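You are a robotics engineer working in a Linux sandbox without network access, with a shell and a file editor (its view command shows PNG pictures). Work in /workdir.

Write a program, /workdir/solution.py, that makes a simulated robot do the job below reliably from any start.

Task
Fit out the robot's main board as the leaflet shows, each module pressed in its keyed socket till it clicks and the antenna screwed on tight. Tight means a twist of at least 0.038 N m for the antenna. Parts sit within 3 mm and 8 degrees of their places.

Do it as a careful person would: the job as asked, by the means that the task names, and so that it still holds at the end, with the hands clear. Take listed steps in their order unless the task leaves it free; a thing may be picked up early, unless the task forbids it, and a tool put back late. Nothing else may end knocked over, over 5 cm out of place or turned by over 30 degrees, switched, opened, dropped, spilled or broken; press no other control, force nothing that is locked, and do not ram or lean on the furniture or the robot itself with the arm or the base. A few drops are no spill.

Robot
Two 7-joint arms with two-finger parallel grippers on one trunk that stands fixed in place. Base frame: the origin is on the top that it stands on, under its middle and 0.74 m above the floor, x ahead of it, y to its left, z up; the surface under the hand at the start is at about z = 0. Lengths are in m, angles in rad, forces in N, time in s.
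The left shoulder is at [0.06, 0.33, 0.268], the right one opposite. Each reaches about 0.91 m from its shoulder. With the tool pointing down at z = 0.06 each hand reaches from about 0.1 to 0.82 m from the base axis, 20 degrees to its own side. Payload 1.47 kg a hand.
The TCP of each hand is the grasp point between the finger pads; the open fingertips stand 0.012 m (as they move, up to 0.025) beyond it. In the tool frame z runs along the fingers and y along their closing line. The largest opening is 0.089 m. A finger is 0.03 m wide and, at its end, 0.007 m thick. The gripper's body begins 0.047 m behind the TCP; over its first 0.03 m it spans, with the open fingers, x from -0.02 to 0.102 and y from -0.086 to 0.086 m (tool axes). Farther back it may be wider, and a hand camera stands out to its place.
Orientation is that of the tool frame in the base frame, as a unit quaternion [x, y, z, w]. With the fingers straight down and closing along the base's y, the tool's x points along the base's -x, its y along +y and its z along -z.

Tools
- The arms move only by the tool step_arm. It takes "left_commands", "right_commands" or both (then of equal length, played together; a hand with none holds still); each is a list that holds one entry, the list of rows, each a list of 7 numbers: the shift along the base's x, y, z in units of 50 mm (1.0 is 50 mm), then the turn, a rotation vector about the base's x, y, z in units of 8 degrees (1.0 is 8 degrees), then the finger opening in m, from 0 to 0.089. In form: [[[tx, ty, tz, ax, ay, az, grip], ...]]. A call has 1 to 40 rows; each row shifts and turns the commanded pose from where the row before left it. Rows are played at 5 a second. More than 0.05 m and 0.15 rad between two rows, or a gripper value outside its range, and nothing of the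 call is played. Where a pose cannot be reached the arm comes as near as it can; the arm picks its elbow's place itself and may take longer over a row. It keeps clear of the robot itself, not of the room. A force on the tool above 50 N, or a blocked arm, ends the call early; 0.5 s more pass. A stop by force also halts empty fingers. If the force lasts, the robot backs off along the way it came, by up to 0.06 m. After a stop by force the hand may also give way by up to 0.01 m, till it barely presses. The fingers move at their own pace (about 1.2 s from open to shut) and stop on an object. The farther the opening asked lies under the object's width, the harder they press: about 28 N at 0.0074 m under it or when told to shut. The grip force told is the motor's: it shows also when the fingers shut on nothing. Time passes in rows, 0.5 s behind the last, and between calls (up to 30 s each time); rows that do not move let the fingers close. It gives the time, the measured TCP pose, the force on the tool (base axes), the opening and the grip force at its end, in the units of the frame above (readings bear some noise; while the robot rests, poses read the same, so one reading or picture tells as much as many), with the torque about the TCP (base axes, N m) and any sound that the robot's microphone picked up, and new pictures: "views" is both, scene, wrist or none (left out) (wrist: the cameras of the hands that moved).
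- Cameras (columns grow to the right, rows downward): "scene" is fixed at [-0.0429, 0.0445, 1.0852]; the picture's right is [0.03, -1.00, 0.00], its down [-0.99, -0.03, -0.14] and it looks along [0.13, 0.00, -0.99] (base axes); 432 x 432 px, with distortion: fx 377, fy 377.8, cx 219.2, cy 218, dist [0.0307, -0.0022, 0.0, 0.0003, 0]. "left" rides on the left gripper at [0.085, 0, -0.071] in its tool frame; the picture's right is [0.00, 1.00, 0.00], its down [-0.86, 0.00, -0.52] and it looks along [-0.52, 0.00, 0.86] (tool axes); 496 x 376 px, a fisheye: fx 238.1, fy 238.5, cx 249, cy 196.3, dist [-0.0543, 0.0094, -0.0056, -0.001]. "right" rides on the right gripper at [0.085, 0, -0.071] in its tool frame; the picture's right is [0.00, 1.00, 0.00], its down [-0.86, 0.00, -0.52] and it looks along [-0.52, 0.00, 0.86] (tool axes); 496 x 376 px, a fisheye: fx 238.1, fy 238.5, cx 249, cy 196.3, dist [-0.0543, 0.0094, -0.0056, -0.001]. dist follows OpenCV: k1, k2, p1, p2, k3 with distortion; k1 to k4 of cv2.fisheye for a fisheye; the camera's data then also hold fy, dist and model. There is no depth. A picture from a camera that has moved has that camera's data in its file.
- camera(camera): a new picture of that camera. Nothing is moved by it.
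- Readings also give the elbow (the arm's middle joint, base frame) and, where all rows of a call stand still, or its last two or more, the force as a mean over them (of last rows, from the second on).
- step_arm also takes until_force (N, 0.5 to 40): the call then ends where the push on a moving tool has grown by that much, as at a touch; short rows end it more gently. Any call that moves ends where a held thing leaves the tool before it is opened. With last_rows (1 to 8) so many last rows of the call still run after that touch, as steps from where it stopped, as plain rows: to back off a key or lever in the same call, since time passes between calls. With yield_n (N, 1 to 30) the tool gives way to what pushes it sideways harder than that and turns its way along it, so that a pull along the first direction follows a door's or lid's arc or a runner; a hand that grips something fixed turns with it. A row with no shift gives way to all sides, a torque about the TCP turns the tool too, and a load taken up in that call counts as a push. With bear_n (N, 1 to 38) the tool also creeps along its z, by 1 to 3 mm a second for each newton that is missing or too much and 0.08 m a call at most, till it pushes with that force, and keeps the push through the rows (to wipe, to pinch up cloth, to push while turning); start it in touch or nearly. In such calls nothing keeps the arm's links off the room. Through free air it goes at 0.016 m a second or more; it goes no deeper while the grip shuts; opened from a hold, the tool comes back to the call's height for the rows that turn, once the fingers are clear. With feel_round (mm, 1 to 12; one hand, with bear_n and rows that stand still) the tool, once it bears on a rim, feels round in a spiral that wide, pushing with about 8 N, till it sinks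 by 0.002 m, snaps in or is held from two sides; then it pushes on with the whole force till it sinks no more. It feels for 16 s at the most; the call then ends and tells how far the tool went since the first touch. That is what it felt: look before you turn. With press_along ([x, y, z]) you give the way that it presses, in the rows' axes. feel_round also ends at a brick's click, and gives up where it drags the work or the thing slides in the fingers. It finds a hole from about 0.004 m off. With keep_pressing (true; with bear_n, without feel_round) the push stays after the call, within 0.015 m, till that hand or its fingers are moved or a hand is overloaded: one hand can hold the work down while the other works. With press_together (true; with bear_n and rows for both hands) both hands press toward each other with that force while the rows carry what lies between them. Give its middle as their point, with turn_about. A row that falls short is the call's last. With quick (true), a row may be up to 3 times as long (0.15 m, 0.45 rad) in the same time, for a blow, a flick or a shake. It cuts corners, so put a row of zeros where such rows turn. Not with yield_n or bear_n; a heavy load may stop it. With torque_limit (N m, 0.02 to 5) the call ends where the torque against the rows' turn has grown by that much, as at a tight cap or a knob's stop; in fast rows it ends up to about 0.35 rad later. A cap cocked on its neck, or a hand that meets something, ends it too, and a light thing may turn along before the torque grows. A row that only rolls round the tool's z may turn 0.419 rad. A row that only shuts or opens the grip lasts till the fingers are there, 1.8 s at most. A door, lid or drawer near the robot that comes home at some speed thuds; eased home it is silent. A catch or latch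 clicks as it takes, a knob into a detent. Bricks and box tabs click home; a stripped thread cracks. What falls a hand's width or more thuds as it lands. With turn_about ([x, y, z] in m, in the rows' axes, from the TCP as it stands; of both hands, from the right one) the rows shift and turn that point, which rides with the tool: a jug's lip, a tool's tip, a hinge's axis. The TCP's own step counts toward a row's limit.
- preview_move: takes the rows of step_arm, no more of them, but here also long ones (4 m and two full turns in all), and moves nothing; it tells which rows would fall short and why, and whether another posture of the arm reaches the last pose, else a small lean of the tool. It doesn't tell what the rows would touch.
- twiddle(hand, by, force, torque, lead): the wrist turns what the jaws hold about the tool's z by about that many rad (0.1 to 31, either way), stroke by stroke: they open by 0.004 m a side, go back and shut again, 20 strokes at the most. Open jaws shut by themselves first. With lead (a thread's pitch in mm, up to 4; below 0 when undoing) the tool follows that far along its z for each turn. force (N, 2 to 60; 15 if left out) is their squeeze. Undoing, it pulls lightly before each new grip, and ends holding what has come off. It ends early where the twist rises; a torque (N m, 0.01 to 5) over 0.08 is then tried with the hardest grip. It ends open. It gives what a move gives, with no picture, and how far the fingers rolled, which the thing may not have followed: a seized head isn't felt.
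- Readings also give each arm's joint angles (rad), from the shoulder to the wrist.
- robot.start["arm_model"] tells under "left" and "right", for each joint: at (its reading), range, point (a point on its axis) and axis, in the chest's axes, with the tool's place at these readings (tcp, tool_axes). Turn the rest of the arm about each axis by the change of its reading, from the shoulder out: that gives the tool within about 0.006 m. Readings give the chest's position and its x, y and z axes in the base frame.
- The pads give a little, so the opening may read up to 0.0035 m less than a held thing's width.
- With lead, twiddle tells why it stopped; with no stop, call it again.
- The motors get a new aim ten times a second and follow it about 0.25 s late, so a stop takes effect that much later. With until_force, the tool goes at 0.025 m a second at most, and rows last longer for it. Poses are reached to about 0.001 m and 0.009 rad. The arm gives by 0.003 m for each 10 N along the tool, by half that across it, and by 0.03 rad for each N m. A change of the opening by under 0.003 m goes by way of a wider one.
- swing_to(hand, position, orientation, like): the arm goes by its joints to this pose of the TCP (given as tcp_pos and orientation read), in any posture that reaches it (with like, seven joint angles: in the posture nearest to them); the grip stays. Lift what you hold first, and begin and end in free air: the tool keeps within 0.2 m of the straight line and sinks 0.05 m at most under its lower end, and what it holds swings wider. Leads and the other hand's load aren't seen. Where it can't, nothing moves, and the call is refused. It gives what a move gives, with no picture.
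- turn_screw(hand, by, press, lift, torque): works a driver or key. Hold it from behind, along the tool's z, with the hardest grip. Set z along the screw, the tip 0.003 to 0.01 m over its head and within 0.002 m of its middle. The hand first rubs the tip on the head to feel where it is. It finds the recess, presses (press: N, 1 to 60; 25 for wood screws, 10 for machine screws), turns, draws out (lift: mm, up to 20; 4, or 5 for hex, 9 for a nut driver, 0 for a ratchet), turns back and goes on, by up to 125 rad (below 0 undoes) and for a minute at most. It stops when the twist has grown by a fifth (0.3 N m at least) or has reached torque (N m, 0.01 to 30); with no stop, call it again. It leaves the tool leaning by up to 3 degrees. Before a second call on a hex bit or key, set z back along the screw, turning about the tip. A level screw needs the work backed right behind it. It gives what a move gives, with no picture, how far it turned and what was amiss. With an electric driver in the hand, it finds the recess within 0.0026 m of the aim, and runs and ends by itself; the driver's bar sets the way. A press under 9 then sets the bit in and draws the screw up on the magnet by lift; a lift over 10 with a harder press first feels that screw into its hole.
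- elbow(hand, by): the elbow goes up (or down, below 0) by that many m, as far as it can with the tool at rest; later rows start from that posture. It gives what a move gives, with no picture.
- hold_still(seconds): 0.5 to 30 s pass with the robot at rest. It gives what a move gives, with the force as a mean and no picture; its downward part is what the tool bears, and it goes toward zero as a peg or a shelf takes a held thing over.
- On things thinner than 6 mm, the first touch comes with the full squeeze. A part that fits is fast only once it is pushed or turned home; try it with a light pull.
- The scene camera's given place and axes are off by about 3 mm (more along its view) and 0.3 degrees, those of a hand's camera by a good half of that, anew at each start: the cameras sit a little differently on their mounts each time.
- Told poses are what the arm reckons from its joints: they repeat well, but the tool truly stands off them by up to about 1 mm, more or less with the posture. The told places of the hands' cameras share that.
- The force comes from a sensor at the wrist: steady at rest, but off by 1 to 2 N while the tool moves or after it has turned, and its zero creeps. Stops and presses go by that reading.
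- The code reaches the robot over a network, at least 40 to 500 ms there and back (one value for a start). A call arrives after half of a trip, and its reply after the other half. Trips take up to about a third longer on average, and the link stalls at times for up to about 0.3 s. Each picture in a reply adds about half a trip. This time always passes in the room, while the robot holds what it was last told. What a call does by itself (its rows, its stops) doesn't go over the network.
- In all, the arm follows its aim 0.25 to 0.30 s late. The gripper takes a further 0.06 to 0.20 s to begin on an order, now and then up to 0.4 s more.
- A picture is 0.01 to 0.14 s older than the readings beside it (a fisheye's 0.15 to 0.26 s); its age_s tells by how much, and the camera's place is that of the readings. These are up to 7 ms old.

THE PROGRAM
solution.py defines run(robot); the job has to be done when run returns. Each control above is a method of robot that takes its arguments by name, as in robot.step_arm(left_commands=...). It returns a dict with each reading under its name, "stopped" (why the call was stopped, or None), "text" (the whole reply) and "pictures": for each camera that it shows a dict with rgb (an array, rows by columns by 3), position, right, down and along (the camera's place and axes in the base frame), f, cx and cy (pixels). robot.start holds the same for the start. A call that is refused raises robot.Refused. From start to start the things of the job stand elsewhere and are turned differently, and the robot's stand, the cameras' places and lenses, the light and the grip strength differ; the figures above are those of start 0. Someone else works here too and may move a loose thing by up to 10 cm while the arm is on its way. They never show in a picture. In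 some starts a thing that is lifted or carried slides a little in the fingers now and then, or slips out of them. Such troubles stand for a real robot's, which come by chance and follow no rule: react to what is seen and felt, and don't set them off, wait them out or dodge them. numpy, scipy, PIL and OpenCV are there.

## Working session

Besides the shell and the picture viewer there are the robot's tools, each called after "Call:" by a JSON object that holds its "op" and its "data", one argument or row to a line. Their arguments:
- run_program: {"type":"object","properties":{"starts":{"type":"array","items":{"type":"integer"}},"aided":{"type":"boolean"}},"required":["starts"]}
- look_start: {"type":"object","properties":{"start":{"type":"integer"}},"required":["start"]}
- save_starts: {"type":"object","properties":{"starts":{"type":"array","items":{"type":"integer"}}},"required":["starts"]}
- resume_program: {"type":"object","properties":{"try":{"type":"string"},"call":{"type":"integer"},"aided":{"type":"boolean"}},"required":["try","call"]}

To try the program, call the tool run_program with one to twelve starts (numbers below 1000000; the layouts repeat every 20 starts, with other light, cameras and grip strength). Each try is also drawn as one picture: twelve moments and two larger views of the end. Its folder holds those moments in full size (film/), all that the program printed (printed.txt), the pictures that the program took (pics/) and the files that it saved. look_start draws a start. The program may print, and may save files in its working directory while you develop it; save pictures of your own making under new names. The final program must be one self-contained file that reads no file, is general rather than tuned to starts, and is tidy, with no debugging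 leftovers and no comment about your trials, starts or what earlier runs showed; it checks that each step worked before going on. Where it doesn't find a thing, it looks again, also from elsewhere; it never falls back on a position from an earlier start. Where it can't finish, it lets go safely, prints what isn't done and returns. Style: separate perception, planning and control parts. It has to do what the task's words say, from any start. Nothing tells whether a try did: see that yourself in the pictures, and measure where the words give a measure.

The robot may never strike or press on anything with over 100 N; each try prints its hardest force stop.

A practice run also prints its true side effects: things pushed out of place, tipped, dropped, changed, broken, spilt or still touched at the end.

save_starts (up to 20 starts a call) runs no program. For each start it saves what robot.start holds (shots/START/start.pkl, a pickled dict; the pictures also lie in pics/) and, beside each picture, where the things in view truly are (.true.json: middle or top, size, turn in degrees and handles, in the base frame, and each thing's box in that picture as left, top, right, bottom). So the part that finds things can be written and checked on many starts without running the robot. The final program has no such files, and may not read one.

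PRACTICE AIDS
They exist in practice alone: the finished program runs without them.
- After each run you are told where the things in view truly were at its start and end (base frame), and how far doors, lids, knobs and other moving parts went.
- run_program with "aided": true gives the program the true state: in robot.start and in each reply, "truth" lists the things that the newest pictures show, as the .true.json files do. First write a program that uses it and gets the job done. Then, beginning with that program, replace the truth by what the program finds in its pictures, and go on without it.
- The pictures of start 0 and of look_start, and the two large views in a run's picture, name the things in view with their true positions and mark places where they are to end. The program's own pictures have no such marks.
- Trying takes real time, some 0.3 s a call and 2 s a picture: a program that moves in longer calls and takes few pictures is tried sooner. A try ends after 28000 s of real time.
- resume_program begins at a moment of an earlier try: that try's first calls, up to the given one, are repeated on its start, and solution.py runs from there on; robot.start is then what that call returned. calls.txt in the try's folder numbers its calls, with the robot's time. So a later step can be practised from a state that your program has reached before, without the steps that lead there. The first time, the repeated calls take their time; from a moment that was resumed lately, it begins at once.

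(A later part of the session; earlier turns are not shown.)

View /workdir/v/a.png

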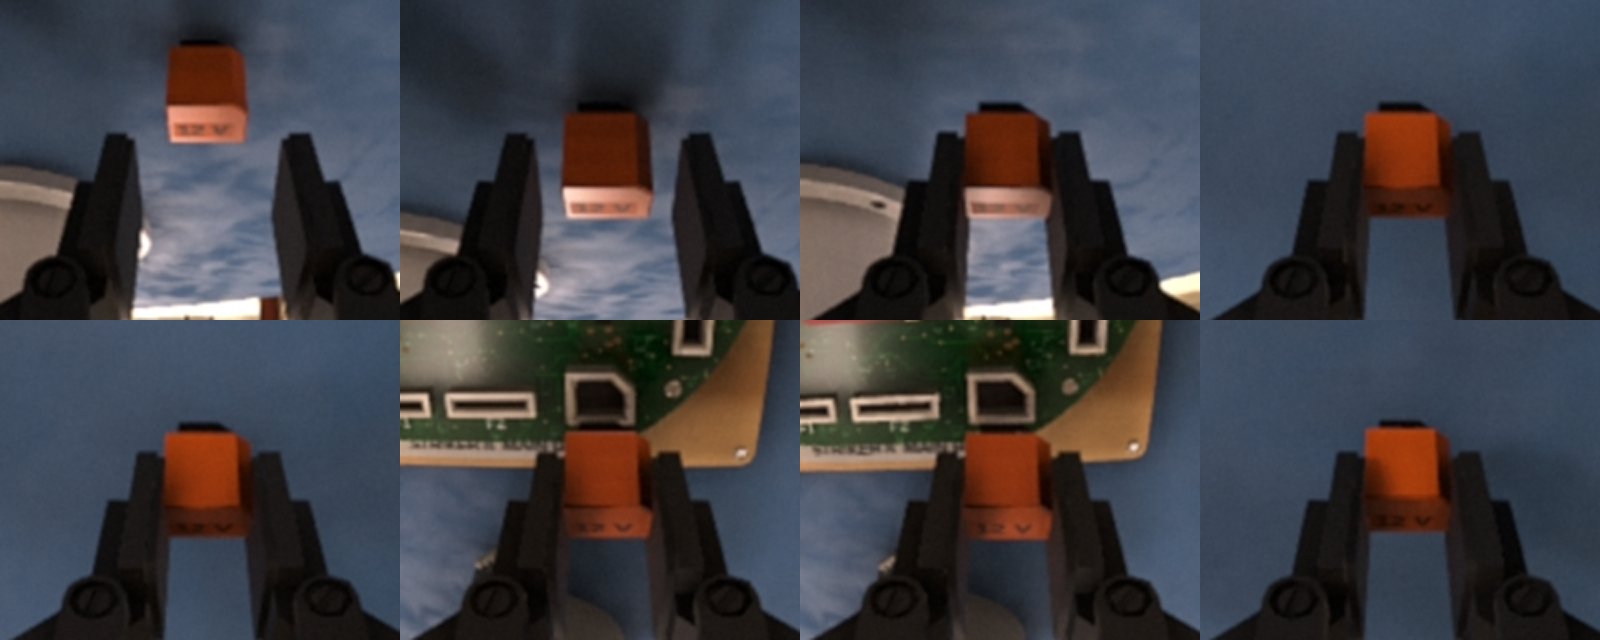

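```bash
cd /workdir; ls; wc -l src/*.py
```

```text
__pycache__
build.py
camlib.py
clean.py
collect.py
core.py
devlib.py
devlib2.py
devtruth.py
devwrap.py
ds.py
e0.py
e1.py
e2.py
e3.py
ed.py
f1.pkl
f2.pkl
fitall.py
fitall.sh
held0.pkl
held1.pkl
mem.log
mont.py
o1.txt
o2.txt
pic.py
pics
probe.npy
reg.py
reg.sh
resume.txt
runs
samples.py
samples0.pkl
scanviews.py
shots
solution.py
src
start0
t.py
t1.py
t10.py
t11.py
t12.py
t13.py
t14.py
t15.py
t16.py
t17.py
t18.py
t2.py
t3.py
t4.py
t5.py
t6.py
t7.py
t8.py
t9.py
t_ik.py
tex.py
train.py
v
w0.pkl
w1.pkl
w2.pkl
w3.pkl
w4.pkl
w5.pkl
w6.pkl
w7.pkl
    20 src/00_head.py
   181 src/10_geometry.py
   420 src/20_models.py
    92 src/25_world.py
    46 src/28_colours.py
   153 src/30_camera.py
   174 src/32_fitting.py
   165 src/34_finding.py
    91 src/36_tracking.py
   254 src/50_motion_planning.py
   293 src/55_grasp_planning.py
   173 src/70_arm.py
   111 src/75_rig.py
   134 src/78_scout.py
   191 src/80_handler.py
   161 src/90_job.py
  2659 total
```

```bash
cd /workdir; cat src/80_handler.py
```

```text
# ======================================================================================
# Control: handling the parts
# ======================================================================================

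FAST, EASY, GENTLE = 5 * MM, 1.5 * MM, 0.6 * MM
TIGHTENING, THREAD_PITCH, LEAST_TURNS = 0.06, 0.7, 2


class Handler:
    """Picks parts up, puts them down, presses them home and screws the antenna on."""

    def __init__(self, rig, scout):
        self.rig, self.scout, self.world = rig, scout, rig.world
        self.turns = 0.0

    def sight(self, arm, part):
        """Check in the newest picture that a resting part is still there, and take its pose from it."""
        pose = track_part(self.world, part, arm.view)
        gone = shows_gone(self.world, Part(part.kind, pose), arm.view, [part])
        trace('sight', part.kind.name, gone, offset(part.pose, pose, part.kind.shape), compare(part.kind, pose)) #DEV
        if gone or not near(part.kind, pose, part.pose, 3.5 * MM, 5 * DEG):
            part.suspect = True
            raise Setback(f'the {part.kind.name} is not as it was seen before')
        part.pose = pose

    def sight_held(self, arm):
        """Take from the newest picture how the part sits in the fingers. Returns whether it sits as before."""
        part, grasp = arm.held.part, arm.held.grasp
        before, fit = part.pose, track_held(self.world, part, arm.view, grasp.grip)
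        part.pose, arm.held.grasp = fit.pose, Grasp(fit.pose.inverse @ arm.tool, grasp.grip)
        trace('sight_held', part.kind.name, 'q %.1f' % fit.quality, compare(part.kind, fit.pose)) #DEV
        return near(part.kind, fit.pose, before, 2 * MM, 3 * DEG)

    def reach_round(self, arm, part, grasp, way_out):
        """From just outside, bring the open fingers round a resting part."""
        self.sight(arm, part)
        if self.scout.notice(arm.view, part):
            raise Setback('something nearby has moved')
        goal = part.pose @ grasp.tool
        try:
            for _ in range(2):
                stages = [(goal.shifted(unit(way_out) * max(0.0, min(left, (arm.tool.p - goal.p) @ unit(way_out)))), pace)
                          for left, pace in ((1.0, FAST), (4 * MM, FAST), (0.0, EASY))]
                if not arm.creep(stages, 7, look=True) or norm(arm.tool.p - goal.p) < 1.2 * MM:
                    return self.sight(arm, part)
            raise Setback(f'the fingers met something on their way to the {part.kind.name}')
        except Setback:
            arm.slide(way_out)
            raise

    def pick(self, part, pick):
        """Take hold of a part and lift it. Returns False if there is no route to it."""
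        arm, grip, way_out = self.rig.arm_with(pick.arm), pick.grasp.grip, pick.access.way_out
        trace('PICK', part.kind.name, arm.name, 'moves', pick.moves, 'axis', grip.axis, 'tilt %.0f' % (tilt_of(pick.access.tool) / DEG), 'opening', pick.access.opening, 'tcp', pick.access.tool.p) #DEV
        if not self.rig.approach(arm, pick.access):
            return False
        self.reach_round(arm, part, pick.grasp, way_out)
        arm.set_opening(0.0)
        part.views = []
        if not -4 * MM < arm.width - grip.width < 2 * MM:
            part.suspect, width = True, arm.width
            arm.set_opening(pick.access.opening)
            arm.slide(way_out)
            raise Setback(f'the fingers shut to {width / MM:.0f} mm on the {part.kind.name}, not as planned')
        arm.held = Hold(part, squeezed(Grasp(part.pose.inverse @ arm.tool, grip)))
        arm.slide(way_out, look=True)
        self.sight_held(arm)
        return True

    def release(self, arm, access):
        """Open the fingers, draw back and take a picture."""
        arm.held = None
        arm.set_opening(access.opening)
        arm.slide(access.way_out, look=True)

    def bring(self, arm, drop):
        """Carry the held part to just short of a drop. Returns False if there is no route."""
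        trace('DROP', arm.held.part.kind.name, 'seat', drop.seat, 'tilt %.0f' % (tilt_of(drop.access.tool) / DEG), 'part tilt %.0f' % (angle_between(drop.pose.R[:, 2], Z) / DEG), drop.pose.p) #DEV
        if not self.rig.approach(arm, drop.access):
            return False
        if not self.sight_held(arm):
            raise Setback(f'the {arm.held.part.kind.name} has slid in the fingers')
        return True

    def lower(self, arm, pose, brisk, beyond, force):
        """Lower the held part toward a pose till it touches. Returns how far above the pose it then is."""
        goal = pose @ arm.held.grasp.tool
        height = arm.tool.p[2] - goal.p[2]
        stages = [(goal.shifted(Z * min(height, above)), pace)
                  for above, pace in ((1.0, FAST), (brisk + 3 * MM, FAST), (brisk, EASY), (-beyond, GENTLE))]
        arm.creep(stages, force)
        return arm.tool.p[2] - goal.p[2]

    def put_down(self, arm, drop):
        """Set the held part on the mat."""
        part = arm.held.part
        for _ in range(3):
            height = self.lower(arm, drop.pose, 2 * MM, 3 * MM, 2.5)
            trace('put down at height %.1f' % (height / MM), truth_of(arm)) #DEV
            if height < 2 * MM:
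                break
        else:
            self.world.hazards.append(Block(drop.pose, (0.03, 0.03, height + 0.01)))
            arm.slide(drop.access.way_out)
            raise Setback(f'something is in the way where the {part.kind.name} was to be put down')
        self.release(arm, drop.access)
        part.pose, part.doubt, part.suspect = drop.pose, 2 * MM, True
        trace('after release', compare(part.kind, part.pose)) #DEV

    def push_home(self, arm, seat, spiral):
        """Feel the held part into its socket and press. Returns whether it has clicked."""
        clicks = arm.clicks
        self.lower(arm, seat, PLUG_LENGTH + 1.5 * MM, MM, 3)
        if arm.clicks == clicks:
            arm.feel(20, spiral)
        for force in (20, 32):
            trace('pressed', (seat.inverse @ arm.held.part.pose).p / MM, arm.clicks > clicks, truth_of(arm)) if force == 20 or arm.clicks == clicks else None #DEV
            if arm.clicks == clicks and (seat.inverse @ arm.held.part.pose).p[2] < 3 * MM:
                arm.push(force)
        return arm.clicks > clicks

    def set_on_post(self, arm, seat, spiral):
        """Feel the held antenna onto its post, where it sits above its thread. Returns whether it is on."""
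        self.lower(arm, seat, PLUG_LENGTH + 1.5 * MM, 0.0, 2)
        arm.feel(5, spiral - 1)
        trace('antenna', (seat.inverse @ arm.held.part.pose).p / MM, truth_of(arm)) #DEV
        return (seat.inverse @ arm.held.part.pose).p[2] < 4 * MM

    def seat(self, arm, drop):
        """Put the held part into its seat, and check that it is there."""
        world, part = self.world, arm.held.part
        on_bench = world.bench.inverse @ drop.pose
        insert = self.set_on_post if part.kind is ANTENNA else self.push_home
        for spiral in (3, 4, 5):
            bench = track_bench(world, [arm.view], drop.pose.p, 0.06)
            trace('bench', offset(world.bench @ on_bench, bench @ on_bench, part.kind.shape)) #DEV
            if insert(arm, bench @ on_bench, spiral):
                break
            arm.slide(drop.access.way_out, look=True)
            if not self.sight_held(arm):
                raise Setback(f'the {part.kind.name} has slid in the fingers')
        else:
            part.failures += 1
            arm.held.doubtful = True
            raise Setback(f'the {part.kind.name} does not go into its socket')
        self.release(arm, drop.access)
        part.pose, part.doubt = drop.pose.shifted(Z * 2 * MM * (part.kind is ANTENNA)), 0.5 * MM
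        if not self.sits(part):
            part.suspect = True
            raise Setback(f'the {part.kind.name} is not in its place')
        part.seat = drop.seat

    def sits(self, part):
        """Whether a part is where it should be on the board: by the newest picture, or else by two more."""
        return (shows_seated(self.world, part, [self.rig.at_hand.view])
                or shows_seated(self.world, part, self.scout.views_around(part.middle, CLOSE, 2)))

    def screw(self, arm, turns):
        """Turn the antenna between the fingers. Returns whether the twist rose to TIGHTENING."""
        reply = arm.read(arm.robot.twiddle(hand=arm.name, by=2 * math.pi * turns, force=15, torque=TIGHTENING,
                                           lead=math.copysign(THREAD_PITCH, turns)))
        rolled = re.search(r'fingers rolled: -?([\d.]+)', reply['text'])
        self.turns += math.copysign(float(rolled[1]) / (2 * math.pi), turns) if rolled else 0.0
        return 'rose to the torque' in reply['text']

    def tighten(self, antenna):
        """Screw the antenna down till it holds the full twist twice running. Binding early, it is eased back."""
        at_hand = self.rig.at_hand and self.rig.at_hand.kinematics
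        for kinematics, grasp, access in plan_screwing(self.world, antenna, at_hand):
            arm = self.rig.arm_with(kinematics)
            if self.rig.approach(arm, access):
                break
        else:
            raise Setback('no hand can get at the antenna')
        self.reach_round(arm, antenna, grasp, access.way_out)
        stops = 0
        for _ in range(8):
            stops = stops + 1 if self.screw(arm, 1) else 0
            if stops == 2 and self.turns > LEAST_TURNS:
                break
            if stops == 2:
                self.screw(arm, -0.5)
                stops = 0
        arm.set_opening(access.opening)
        arm.slide(access.way_out, look=True)
        antenna.pose = self.world.seat_pose(ANTENNA, antenna.seat)
        if not self.sits(antenna):
            antenna.seat, antenna.suspect, self.turns = None, True, 0.0
            raise Setback('the antenna is not in its place')
        if stops < 2:
            raise Setback('the antenna has not come tight')
```

```bash
cd /workdir; cat src/90_job.py src/36_tracking.py
```

```text
# ======================================================================================
# Control: the job
# ======================================================================================

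ROUNDS_PER_PART = 16


class Job:
    """Works through the leaflet. Each round looks at how things stand, and does the next thing."""

    def __init__(self, robot):
        self.rig = Rig(robot)
        self.world = self.rig.world
        self.scout = Scout(self.rig)
        self.handler = Handler(self.rig, self.scout)
        self.surveyed = self.tight = False
        self.searches = 0

    @property
    def step(self):
        """The first kind of part of which not all are in their seats."""
        return next((kind for kind in STEPS if self.world.free_seats(kind)), None)

    @property
    def holder(self):
        return next((arm for arm in self.rig.arms if arm.held), None)

    def planner(self, part):
        return Planner(self.world, part, self.rig.at_hand and self.rig.at_hand.kinematics)

    def do(self):
        rounds, seated = 0, len(self.world.seated())
        while not self.tight:
            if len(self.world.seated()) > seated:
                rounds, seated = 0, len(self.world.seated())
            if rounds == ROUNDS_PER_PART + 8 * (not seated):
                raise GiveUp('too many tries at the same step')
            rounds += 1
            checkpoint(self) #DEV
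            try:
                self.advance()
            except (Setback, self.rig.arms[0].robot.Refused) as setback:
                print(f'Setback: {setback}.')
                trace('SETBACK', setback) #DEV
                self.recover()

    def advance(self):
        world = self.world
        suspects = [part for part in world.loose() if part.suspect]
        if not world.leaflet or not world.bench:
            self.scout.find_furniture()
        elif not self.surveyed:
            self.scout.survey()
            self.surveyed = True
            if world.missing():
                self.scout.search(thorough=False)
            trace('survey', [kind.name for kind in world.missing()], *['\n     %s %s' % (p.kind.name, compare(p.kind, p.pose)) for p in world.parts]) #DEV
        elif self.holder:
            self.deliver(self.holder)
        elif suspects:
            self.scout.examine(suspects[0])
        elif self.scout.trails:
            self.scout.search(thorough=False)
        elif not self.step:
            self.handler.tighten(next(part for part in world.parts if part.kind is ANTENNA))
            self.tight = True
        elif world.loose(self.step):
            self.fetch(self.step)
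        else:
            self.search_again()

    def search_again(self):
        """A part that is due is missing. Search widely; the second time, doubt all that was found before."""
        self.searches += 1
        if self.searches > 3:
            raise GiveUp(f'a {self.step.name} was not found')
        if self.searches > 1:
            self.world.parts = [part for part in self.world.parts if part.seat is not None or part.kind is ANTENNA]
            self.world.hazards = []
            self.scout.survey()
        self.scout.search(thorough=True)

    def fetch(self, kind):
        """Pick up a part of that kind, or else move a neighbour out of its way."""
        hand = (self.rig.at_hand or self.rig.arms[0]).tool.p
        parts = sorted(self.world.loose(kind), key=lambda part: (
            part.failures, not part.views or part.doubt > MM, part.pose.R[2, 2] < 0.9, norm(part.middle - hand)))
        part = parts[0]
        if not self.know(part):
            return
        if not self.pick(part, range(1, MOST_MOVES + 1)):
            part.failures += 1
            if all(other.failures for other in parts):
                self.make_room(part)

    def know(self, part):
        """See to it that a part's pose is known well. Returns False if something else needs looking at first."""
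        if (part.doubt > 0.5 * MM or not part.views) and not self.scout.examine(part):
            return False
        self.scout.sharpen_neighbours(part)
        return not any(other.suspect for other in self.world.loose())

    def pick(self, part, move_counts):
        picks = itertools.islice(self.planner(part).plans(move_counts, self.rig.admits), 8)
        return any(self.handler.pick(part, pick) for pick in picks)

    def make_room(self, part):
        neighbours = [other for other in self.world.loose()
                      if other is not part and norm(other.middle - part.middle) < 0.12]
        for other in sorted(neighbours, key=lambda other: norm(other.middle - part.middle)):
            if not self.know(other) or self.pick(other, (2, 3, 0)):
                return
        part.suspect = True
        raise Setback(f'there is no way to take hold of the {part.kind.name}')

    def deliver(self, arm):
        """Bring the held part to its seat if its turn has come and it is held fit for that; else put it down."""
        part = arm.held.part
        planner = self.planner(part)
        due = part.kind is self.step and not arm.held.doubtful
        for moves in (1, 2, 3, 4, 0)[not due:]:
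            planner.effort = 0
            for drop in itertools.islice(planner.drops(arm.kinematics, arm.held.grasp, moves, LEAST_GAP), 4):
                if self.handler.bring(arm, drop):
                    (self.handler.put_down if drop.seat is None else self.handler.seat)(arm, drop)
                    if part.seat is not None:
                        print(f'The {part.kind.name} is in its place.')
                    return
        raise Setback(f'there is nowhere to bring the {part.kind.name}')

    def recover(self):
        """After a setback: a part that has left the fingers has to be looked for."""
        arm = self.holder
        if arm and arm.empty:
            self.scout.lose(arm.held.part, arm.tool.p)
            arm.held, arm.opening = None, 0.01

    def wind_up(self):
        """Let go safely, take the hands out of the way and tell what is left undone."""
        for _ in range(3):
            try:
                if self.holder:
                    self.holder.held.doubtful = True
                    self.deliver(self.holder)
                for arm in self.rig.arms:
                    self.rig.park(arm)
                break
            except (Setback, self.rig.arms[0].robot.Refused):
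                self.recover()
        undone = [f'{len(self.world.free_seats(kind))} x {kind.name}' for kind in STEPS if self.world.free_seats(kind)]
        undone += ['tightening the antenna'] * (not self.tight)
        print(f"Not done: {', '.join(undone)}." if undone else 'The main board is fitted out.')


def run(robot):
    job = Job(robot)
    try:
        job.do()
    except GiveUp as reason:
        print(f'Giving up: {reason}.')
    job.wind_up()
# ======================================================================================
# Perception: keeping track of things that have been found
# ======================================================================================

FAINT_FIT = -0.6


def near(kind, pose, other, shift, turn):
    """Whether two poses of a part are as good as the same."""
    return norm(pose(kind.shape.middle) - other(kind.shape.middle)) < shift and (
        angle_between(pose.R[:, 2], other.R[:, 2]) if kind is ANTENNA else pose.angle_to(other)) < turn


def shows_gone(world, part, view, without=()):
    """Whether a view shows, where a part should be, too much of what lies behind it."""
    sighting, = sightings_of(world, part.kind, part.middle, [view], [part, *without])
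    pixels, colours = sighting.cover(part.kind.shape, part.pose)
    bare = (sighting.gain(pixels, colours) < -2) & (sighting.expected.take(pixels) > 0)
    trace('      bare', part.kind.name, 'share %.2f of %d, gain %.1f' % (bare.sum() / (len(pixels) + 1), len(pixels), sighting.gain(pixels, colours).sum() / (len(pixels) + 1))) if bare.sum() > 0.1 * len(pixels) else None #DEV
    return bare.sum() > 0.22 * len(pixels) + 60


def clutter(world, part, views):
    """The share of the rim round a part in which the views show something unknown."""
    strange, count = 0, 1
    for sighting in sightings_of(world, part.kind, part.middle, views, [part], USUAL_LIGHT):
        distance, beside = norm(part.middle - sighting.camera.p), np.ones(sighting.cells.shape, np.uint8)
        beside.flat[sighting.cover(part.kind.shape, part.pose)[0]] = 0
        away = cv2.distanceTransform(beside, cv2.DIST_L2, 3) * distance / sighting.view.lens.focal[0]
        rim = (away > 2 * MM) & (away < 8 * MM) & (sighting.depth > distance - 0.03)
        strange, count = strange + (sighting.expected[rim] < -1.5).sum(), count + rim.sum()
    return strange / count


def as_seen(shape, pose, sightings, belief=None):
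    """The fit of a shape near a pose, placed as the last view has it: each arm is a little off."""
    pose = refine(shape, pose, sightings, belief)
    return Fit(pose.shifted(sightings[-1].shift), *evidence(shape, pose, sightings))


def track_part(world, part, view):
    """A resting part's pose as a new view has it."""
    sightings = sightings_of(world, part.kind, part.middle, part.views[-2:] + [view], [part])
    fit = as_seen(part.kind.shape, part.pose, sightings, Belief(part.pose, (2 * MM,) * 3, (0.3 * DEG, 0.3 * DEG, DEG)))
    return settled(world, part.kind, fit.pose, [part])


def track_bench(world, views, spot, reach):
    """The bench's pose near a spot, as the last view has it."""
    sightings = [Sighting(view, world.things([BENCH]) + view.hand, spot, reach, ANY_LIGHT) for view in views]
    belief = Belief(world.bench, (1.5 * MM, 1.5 * MM, 0.5 * MM), (0.03 * DEG, 0.03 * DEG, 0.15 * DEG))
    return as_seen(BENCH, world.bench, sightings, belief).pose


def shows_seated(world, part, views):
    """Whether the views show a part in its place on the board, against which it may stand out but faintly."""
    if not views:
        return False
    place = track_bench(world, views, part.middle, 0.06) @ world.bench.inverse @ part.pose
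    sightings = sightings_of(world, part.kind, part.middle, views, [part])
    fit = as_seen(part.kind.shape, place, sightings, Belief(place, (2 * MM,) * 3, (3 * DEG,) * 3))
    trace('sits', part.kind.name, 'q %.1f area %d' % (fit.quality, fit.area), offset(place, fit.pose, part.kind.shape), compare(part.kind, fit.pose)) #DEV
    return fit.quality > FAINT_FIT and near(part.kind, fit.pose, place, 4 * MM, 8 * DEG)


def track_held(world, part, view, grip):
    """The fit of a part between the fingers: where it was, unless it has clearly slid or swung on the pads.
    One camera cannot tell every such shift from every other, so it is taken to slide up or down."""
    shape, closing = part.kind.shape, view.tool.R[:, 1]
    down = unit(closing * closing[2] - Z)
    axes = np.array([np.cross(closing, down), closing, down]).T
    sightings = sightings_of(world, part.kind, part.middle, [view], [part])
    twist = (1.5 if grip.round else 0.2) * DEG

    def fitted(pose, slide, turn):
        return as_seen(shape, pose, sightings, Belief(pose, (0.3 * MM, 0.3 * MM, slide), (twist, turn, twist), axes))

    def likeliest(angles):
        pads = view.tool((fingertip(view.opening) - 7 * MM) * Z)
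        poses = [part.pose.turned(closing * angle * DEG, pads).shifted(down * way * MM)
                 for angle in angles for way in range(-8, 16)]
        scores = rough_scores(shape, round(shape.reach / 10, 4), sightings, np.array([pose.R for pose in poses]),
                              np.array([pose(shape.middle) for pose in poses]))
        return poses[np.argmax(scores)]

    slid, swung = likeliest([0]), likeliest(range(-60, 61, 4))
    firm, slid, swung = fitted(part.pose, 0.3 * MM, 0.2 * DEG), fitted(slid, 2 * MM, 0.2 * DEG), fitted(swung, 2 * MM, 3 * DEG)
    trace('held', 'firm %.0f slid %.0f swung %.0f area %d' % (firm.gain, slid.gain, swung.gain, firm.area), *[offset(part.pose, f.pose, shape, axes) for f in (firm, slid, swung)]) #DEV
    snapshot('held', world, part, view, grip) #DEV
    best = slid if slid.gain > firm.gain + 0.01 * abs(firm.gain) + 120 else firm
    return swung if swung.quality > 1.5 and swung.gain > best.gain + 0.08 * abs(best.gain) + 600 else best
```

```bash
cd /workdir; cat src/55_grasp_planning.py
```

```text
# ======================================================================================
# Planning: how to take hold of a part, and where to bring it
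# ======================================================================================

LEAST_GAP, PLANNED_GAP, AMPLE_GAP = 0.4 * MM, 1.2 * MM, 6 * MM
LEAST_BITE = 3.2 * MM
FINGER_PLAYS = (7 * MM, 4.5 * MM, 2.5 * MM)
STEEPEST, STEEPEST_SEATING = 61 * DEG, 36 * DEG
SHOULDER_BERTH = 0.045
MOST_MOVES = 4


@dataclass(eq=False)
class Grasp:
    """The tool's pose in a part's frame, and the faces that it squeezes."""
    tool: Pose
    grip: Grip


@dataclass(eq=False)
class Access:
    """Where the hand takes or leaves a part, how wide it opens there, and its straight way out."""
    tool: Pose
    opening: float
    way_out: np.ndarray

    @property
    def outside(self):
        return self.tool.shifted(self.way_out)


@dataclass(eq=False)
class Pick:
    arm: Kinematics
    grasp: Grasp
    access: Access
    moves: int


@dataclass(eq=False)
class Drop:
    """Where a held part is to go: into a seat, or else onto the mat."""
    pose: Pose
    access: Access
    seat: int | None = None


def cheapest_first(candidates, complete, slack=0.0):
    """Yield (cost, result) by rising cost. Candidates are (cost so far, item); `complete` gives the rest."""
    done = []
    for count, (bound, item) in enumerate(sorted(candidates, key=lambda candidate: candidate[0])):
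        while done and done[0][0] <= bound + slack:
            yield heapq.heappop(done)[::2]
        extra, result = complete(item)
        if extra < math.inf:
            heapq.heappush(done, (bound + extra, count, result))
    yield from (entry[::2] for entry in sorted(done))


def cheapest(options):
    return next(options, (math.inf, None))


def gap_cost(gap):
    return 1.2 * MM / np.clip(gap, 0.1 * MM, AMPLE_GAP) - 0.2


def tilt_of(tool):
    return angle_between(tool.R[:, 2], -Z)


def tool_turns(grip):
    """The tool's rotations in the part's frame that close along the grip's axis."""
    closing, a, b = np.roll(rotation(Z * grip.turn), -grip.axis, axis=1).T
    for angle, y in itertools.product(np.arange(0, 360, 5) * DEG, (closing, -closing)):
        z = math.cos(angle) * a + math.sin(angle) * b
        yield np.array([np.cross(y, z), y, z]).T


@functools.lru_cache(maxsize=None)
def stages(kind):
    """The ways to put a part down, in groups: those from which it takes one move to seat it, two, and so on."""
    def linked(downs, goals, grips):
        return [down for down in downs if any(
            angle_between(down, goal) < 105 * DEG and max(abs(down @ grip.closing), abs(goal @ grip.closing)) < 0.3
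            for goal in goals for grip in grips)]

    left = [down for down in kind.rests[1:] if kind.rests_firmly(down)]
    groups = [[-Z] if kind.stands else linked(left, [-Z], [grip for grip in kind.grips if grip.seats])]
    while groups[-1]:
        left = [down for down in left if all(down is not other for other in groups[-1])]
        groups.append(linked(left, groups[-1], kind.grips))
    return groups[:-1]


def holds(grip, R, poses, seating):
    """(cost, place of the TCP) for a tool turned by R, with its fingertips above z = 0 in all poses."""
    x, y, z = (grip.face @ R).T
    tips, middles = (grid.ravel() for grid in np.meshgrid(z.min() + np.arange(4, 24, 1.25) * MM,
                                                          x.mean() + np.arange(-20, 21, 2) * MM))
    inward = np.minimum(PAD_HALF_WIDTH - np.abs(x - middles[:, None]), tips[:, None] - z)
    bite, touching = inward.max(axis=1), inward > 0
    share = touching / np.maximum(touching.sum(axis=1, keepdims=True), 1)
    centre = share @ grip.face
    span = np.sqrt(np.maximum(share @ (grip.face ** 2).sum(axis=1) - (centre ** 2).sum(axis=1), 0))
    fingertips = np.c_[middles, np.full(len(tips), y[0]), tips] @ R.T
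    sweep = np.array([PAD_HALF_WIDTH, grip.width / 2 + 7 * MM, 0])
    gaps = np.array([pose(fingertips)[:, 2] - np.abs(pose.R[2] @ R) @ sweep for pose in poses])
    costs = (8 * MM / np.clip(bite, MM, 14 * MM) + 3 * MM / np.clip(span, MM, 7 * MM) + gap_cost(gaps).sum(axis=0)
             + np.abs(centre @ R[:, 0] - middles) / (40 * MM) + seating * np.linalg.norm(centre[:, :2], axis=1) / (5 * MM))
    usable = (bite > LEAST_BITE * (1 + seating / 2)) & (gaps.min(axis=0) > PLANNED_GAP)
    return zip(costs[usable], (fingertips - R[:, 2] * fingertip(grip.width))[usable])


def plan_access(kind, pose, grasp, obstacles, least=PLANNED_GAP):
    """The best way for the hand in to a part at a pose, and out with it: (cost, Access)."""
    tool, width = pose @ grasp.tool, grasp.grip.width
    gap = hand_body(width).clearance(obstacles, tool, AMPLE_GAP, least)
    if gap < least:
        return math.inf, None
    tips = tool([(x, 0, fingertip(width)) for x in (-PAD_HALF_WIDTH, PAD_HALF_WIDTH)])
    rubbing = min(kind.body.clearance(obstacles, pose), MM) - 1.5 * MM

    def complete(choice):
        play, way = choice
        length = max(0.02, (pose(kind.hull) @ way).max() - (tips @ way).min() + 0.008)
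        open_gap, body = gap, hand_body(width + 2 * play)
        for shift in np.linspace(0, length, 4)[:, None] * way:
            open_gap = body.clearance(obstacles, tool.shifted(shift), open_gap, least)
            if open_gap < least or not kind.body.clears(obstacles, pose.shifted(shift / 2), rubbing):
                return math.inf, None
        return gap_cost(open_gap), Access(tool, width + 2 * play, length * way)

    ways = [(0.0, unit(Z - tool.R[:, 1] * tool.R[2, 1]))] + [(0.2, -tool.R[:, 2])] * (tilt_of(tool) > 12 * DEG)
    return cheapest(cheapest_first([(cost + 2.5 * MM / play - 0.35, (play, way))
                                    for play in FINGER_PLAYS for cost, way in ways], complete))


def crowding(world, access):
    """A cost for a hand that comes so near to a shoulder that the robot may refuse to go there."""
    return (SHOULDER_BERTH - hand_body(access.opening).clearance(world.shoulders, access.tool, SHOULDER_BERTH)) / 0.01


def squeezed(grasp):
    """The grasp as it ends up once the pads have shut: the part is centred and lies flat on them."""
    grip, part = grasp.grip, grasp.tool.inverse
    centre, axis = part(grip.face.mean(axis=0)), part.R @ grip.closing
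    return Grasp(part.turned(swing(axis, Y * np.sign(axis[1])), centre).shifted(-Y * centre[1]).inverse, grip)


class Planner:
    """Plans the handling of one part. A move is one pick and one drop; the last drop seats it."""

    def __init__(self, world, part, at_hand=None):
        self.world, self.part, self.kind, self.at_hand = world, part, part.kind, at_hand
        self.obstacles = {arm: world.obstacles(arm, [part]) for arm in world.arms}
        self.own_blocks = Obstacles(part.kind.blocks)
        self.effort = 0

    def rests_for(self, moves):
        """How to put the part down if it is to be seated in that many moves, this one included."""
        groups = stages(self.kind)
        return groups[min(moves - 2, len(groups) - 1)] if moves else self.kind.rests

    def picks(self, pose, moves, tries=6, wanted=None):
        """Yield picks of the part at a pose after which it can be seated in so many moves, best first."""
        goals = ([Pose(p=-Z * (PLUG_LENGTH if self.kind is not ANTENNA else MM))] if moves == 1
                 else [self.kind.resting(down, 0, 0, 0) for down in self.rests_for(moves)])
        candidates = []
        for grip in self.kind.grips:
            for R, goal in itertools.product(tool_turns(grip), goals if grip.seats or moves > 1 else []):
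                tilts = np.arccos(np.clip([-pose.R[2] @ R[:, 2], -goal.R[2] @ R[:, 2]], -1, 1))
                if tilts[0] < STEEPEST and tilts[1] < (STEEPEST_SEATING - 5 * DEG if moves == 1 else STEEPEST):
                    cost = 0.8 * (tilts ** 2).sum() + (moves == 1) * 5 * tilts[1] + 0.3 * (not grip.seats)
                    candidates += [(cost + 0.3 * (arm is not self.at_hand), (arm, grip, R, goal)) for arm in self.world.arms]
        options = cheapest_first(candidates, lambda choice: self.best_hold(pose, moves, *choice), slack=1.6)
        for pick in itertools.islice(filter(wanted, (pick for _, pick in options)), tries):
            if next(self.drops(pick.arm, pick.grasp, moves), None):
                yield pick

    def best_hold(self, pose, moves, arm, grip, R, goal):
        """With the tool turned by R in the part's frame: (cost, Pick)."""
        obstacles, middle = self.obstacles[arm], Pose(R, grip.face.mean(axis=0) - 0.025 * R[:, 2])
        strain = arm.strain(pose @ middle, obstacles) if self.effort < 40000 else math.inf
        seats = []
        if moves == 1 and strain < math.inf:
            strains = [(arm.strain(seat @ middle, obstacles), seat) for _, seat in self.seats()]
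            seats = [seat for cost, seat in sorted(strains, key=lambda pair: pair[0]) if cost < math.inf]
            strain += min(cost for cost, _ in strains)
        self.effort += 5
        if strain == math.inf:
            return math.inf, None
        hand, floor = hand_body(grip.width), Obstacles([TABLE_BLOCK.placed(goal.inverse)])

        def complete(place):
            self.effort += 1
            grasp = Grasp(Pose(R, place), grip)
            cost, access = plan_access(self.kind, pose, grasp, obstacles)
            if not (access and hand.clears(floor, grasp.tool, PLANNED_GAP) and hand.clears(self.own_blocks, grasp.tool, -MM)):
                return math.inf, None
            cost = max(0.0, cost - gap_cost(hand.clearance(Obstacles([TABLE_BLOCK]), access.tool)))
            cost += crowding(self.world, access)
            if seats:
                self.effort += 2
                costs = (plan_access(self.kind, seat, grasp, obstacles)[0] for seat in seats)
                cost += next((cost for cost in costs if cost < math.inf), math.inf)
            return cost, Pick(arm, grasp, access, moves)

        cost, pick = cheapest(cheapest_first(holds(grip, R, (pose, goal), moves == 1), complete, slack=0.25))
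        return cost + strain, pick

    def seats(self):
        return [(seat, self.world.seat_pose(self.kind, seat) @ twin)
                for seat in self.world.free_seats(self.kind) for twin in self.kind.twins]

    def drop_at(self, arm, grasp, gap, pose, seat=None):
        """(cost, Drop) for bringing the held part to a pose."""
        self.effort += 5
        obstacles, tool = self.obstacles[arm], pose @ grasp.tool
        strain = arm.strain(tool, obstacles)
        cost, access = plan_access(self.kind, pose, grasp, obstacles, gap) if strain < math.inf else (math.inf, None)
        if not access:
            return math.inf, None
        return cost + max(strain, arm.strain(access.outside, obstacles)), Drop(pose, access, seat)

    def drops(self, arm, grasp, moves, gap=PLANNED_GAP, tries=6):
        """Yield drops of the held part after which it can be seated in time, best first. 0 moves: any drop."""
        if moves == 1:
            if grasp.grip.seats and tilt_of(grasp.tool) < STEEPEST_SEATING:
                options = cheapest_first([(0.0, choice) for choice in self.seats()],
                                         lambda choice: self.drop_at(arm, grasp, gap, choice[1], choice[0]))
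                yield from (drop for _, drop in options)
            return
        candidates, table = [], Obstacles([TABLE_BLOCK])
        for down in self.rests_for(moves):
            tool = self.kind.resting(down, 0, 0, 0) @ grasp.tool
            if tilt_of(tool) < STEEPEST + 5 * DEG and hand_body(grasp.grip.width).clears(table, tool, gap):
                wobble = 0.0 if moves or self.kind.rests_firmly(down) else 2.0
                candidates += [(cost + wobble + tilt_of(tool), (down, *spot[:2], yaw * DEG))
                               for cost, spot in self.spots(arm, moves == 2) for yaw in range(0, 360, 30)]
        options = cheapest_first(candidates, lambda choice: self.drop_at(arm, grasp, gap, self.kind.resting(*choice)), slack=0.5)
        for _, drop in itertools.islice(options, tries):
            if not moves or next(self.picks(drop.pose, moves - 1, tries=2), None):
                yield drop

    @functools.lru_cache(maxsize=8)
    def spots(self, arm, for_seating):
        """(cost, place) of roomy spots on the mat, within easy reach of this arm and of one that can seat the part."""
        places, top = MAP[::5, ::5].reshape(-1, 3) + 0.005 * Z, self.world.table.prisms[0]
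        inside = (top.offsets[:-2] - places @ top.normals[:-2].T).min(axis=1)
        room = np.minimum(Obstacles(self.world.blocks([self.part])[1:]).distances(places).min(axis=0), inside - 0.03)
        stretch = {other: np.maximum(0, np.abs(other.radius(places) - 0.45) - 0.1) / 0.12 for other in self.world.arms}
        seaters = [other for other in self.world.arms if not for_seating
                   or any(abs(other.radius(seat.p) - 0.46) < 0.25 for _, seat in self.seats())]
        worst = np.maximum(stretch[arm], np.min([stretch[other] for other in seaters or [arm]], axis=0))
        headroom = Obstacles(self.world.furniture()).distances(places + 0.08 * Z).min(axis=0)
        costs = (0.1 / np.clip(room, 0.001, 0.09) + 0.3 / np.clip(headroom, 0.001, 0.2) + 1.5 * worst ** 2
                 + np.linalg.norm(places - self.part.middle, axis=1))
        usable, chosen = (room > self.kind.shape.reach + 0.012) & (worst < 1.3), []
        while usable.any() and len(chosen) < 8:
            best = np.flatnonzero(usable)[np.argmin(costs[usable])]
            chosen.append((costs[best], places[best]))
            usable &= np.linalg.norm(places - places[best], axis=1) > 0.06
        return chosen

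    def plans(self, move_counts, admits):
        """Yield ways to begin, each unlike those before it, trying each count of moves in turn."""
        offered = []

        def wanted(pick):
            self.effort += 100
            return all(pick.arm is not other.arm or pick.access.tool.angle_to(other.access.tool) > 20 * DEG
                       for other in offered) and admits(pick.arm, pick.access)

        for moves in move_counts:
            self.effort = 0
            for pick in self.picks(self.part.pose, moves, 12 if moves == 1 else 5, wanted):
                offered.append(pick)
                yield pick


def plan_screwing(world, antenna, at_hand):
    """Yield (arm, grasp, access) for holding the antenna's nut from straight above, best first."""
    grip, options = ANTENNA.grips[0], []
    for arm, yaw in itertools.product(world.arms, np.arange(0, 360, 30) * DEG):
        obstacles = world.obstacles(arm, [antenna])
        tool = Pose(tool_rotation(yaw), antenna.pose.p + Z * (4 * MM + fingertip(grip.width)))
        grasp = Grasp(antenna.pose.inverse @ tool, grip)
        cost = arm.strain(tool, obstacles) + abs(wrap(yaw - arm.azimuth(tool.p) - math.pi)) + (arm is not at_hand)
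        if cost < math.inf and hand_body(grip.width + 0.01).clears(obstacles, tool, PLANNED_GAP):
            options.append((cost, arm, grasp, Access(tool, grip.width + 0.012, 0.06 * Z)))
    for _, *option in sorted(options, key=lambda option: option[0]):
        yield option
```

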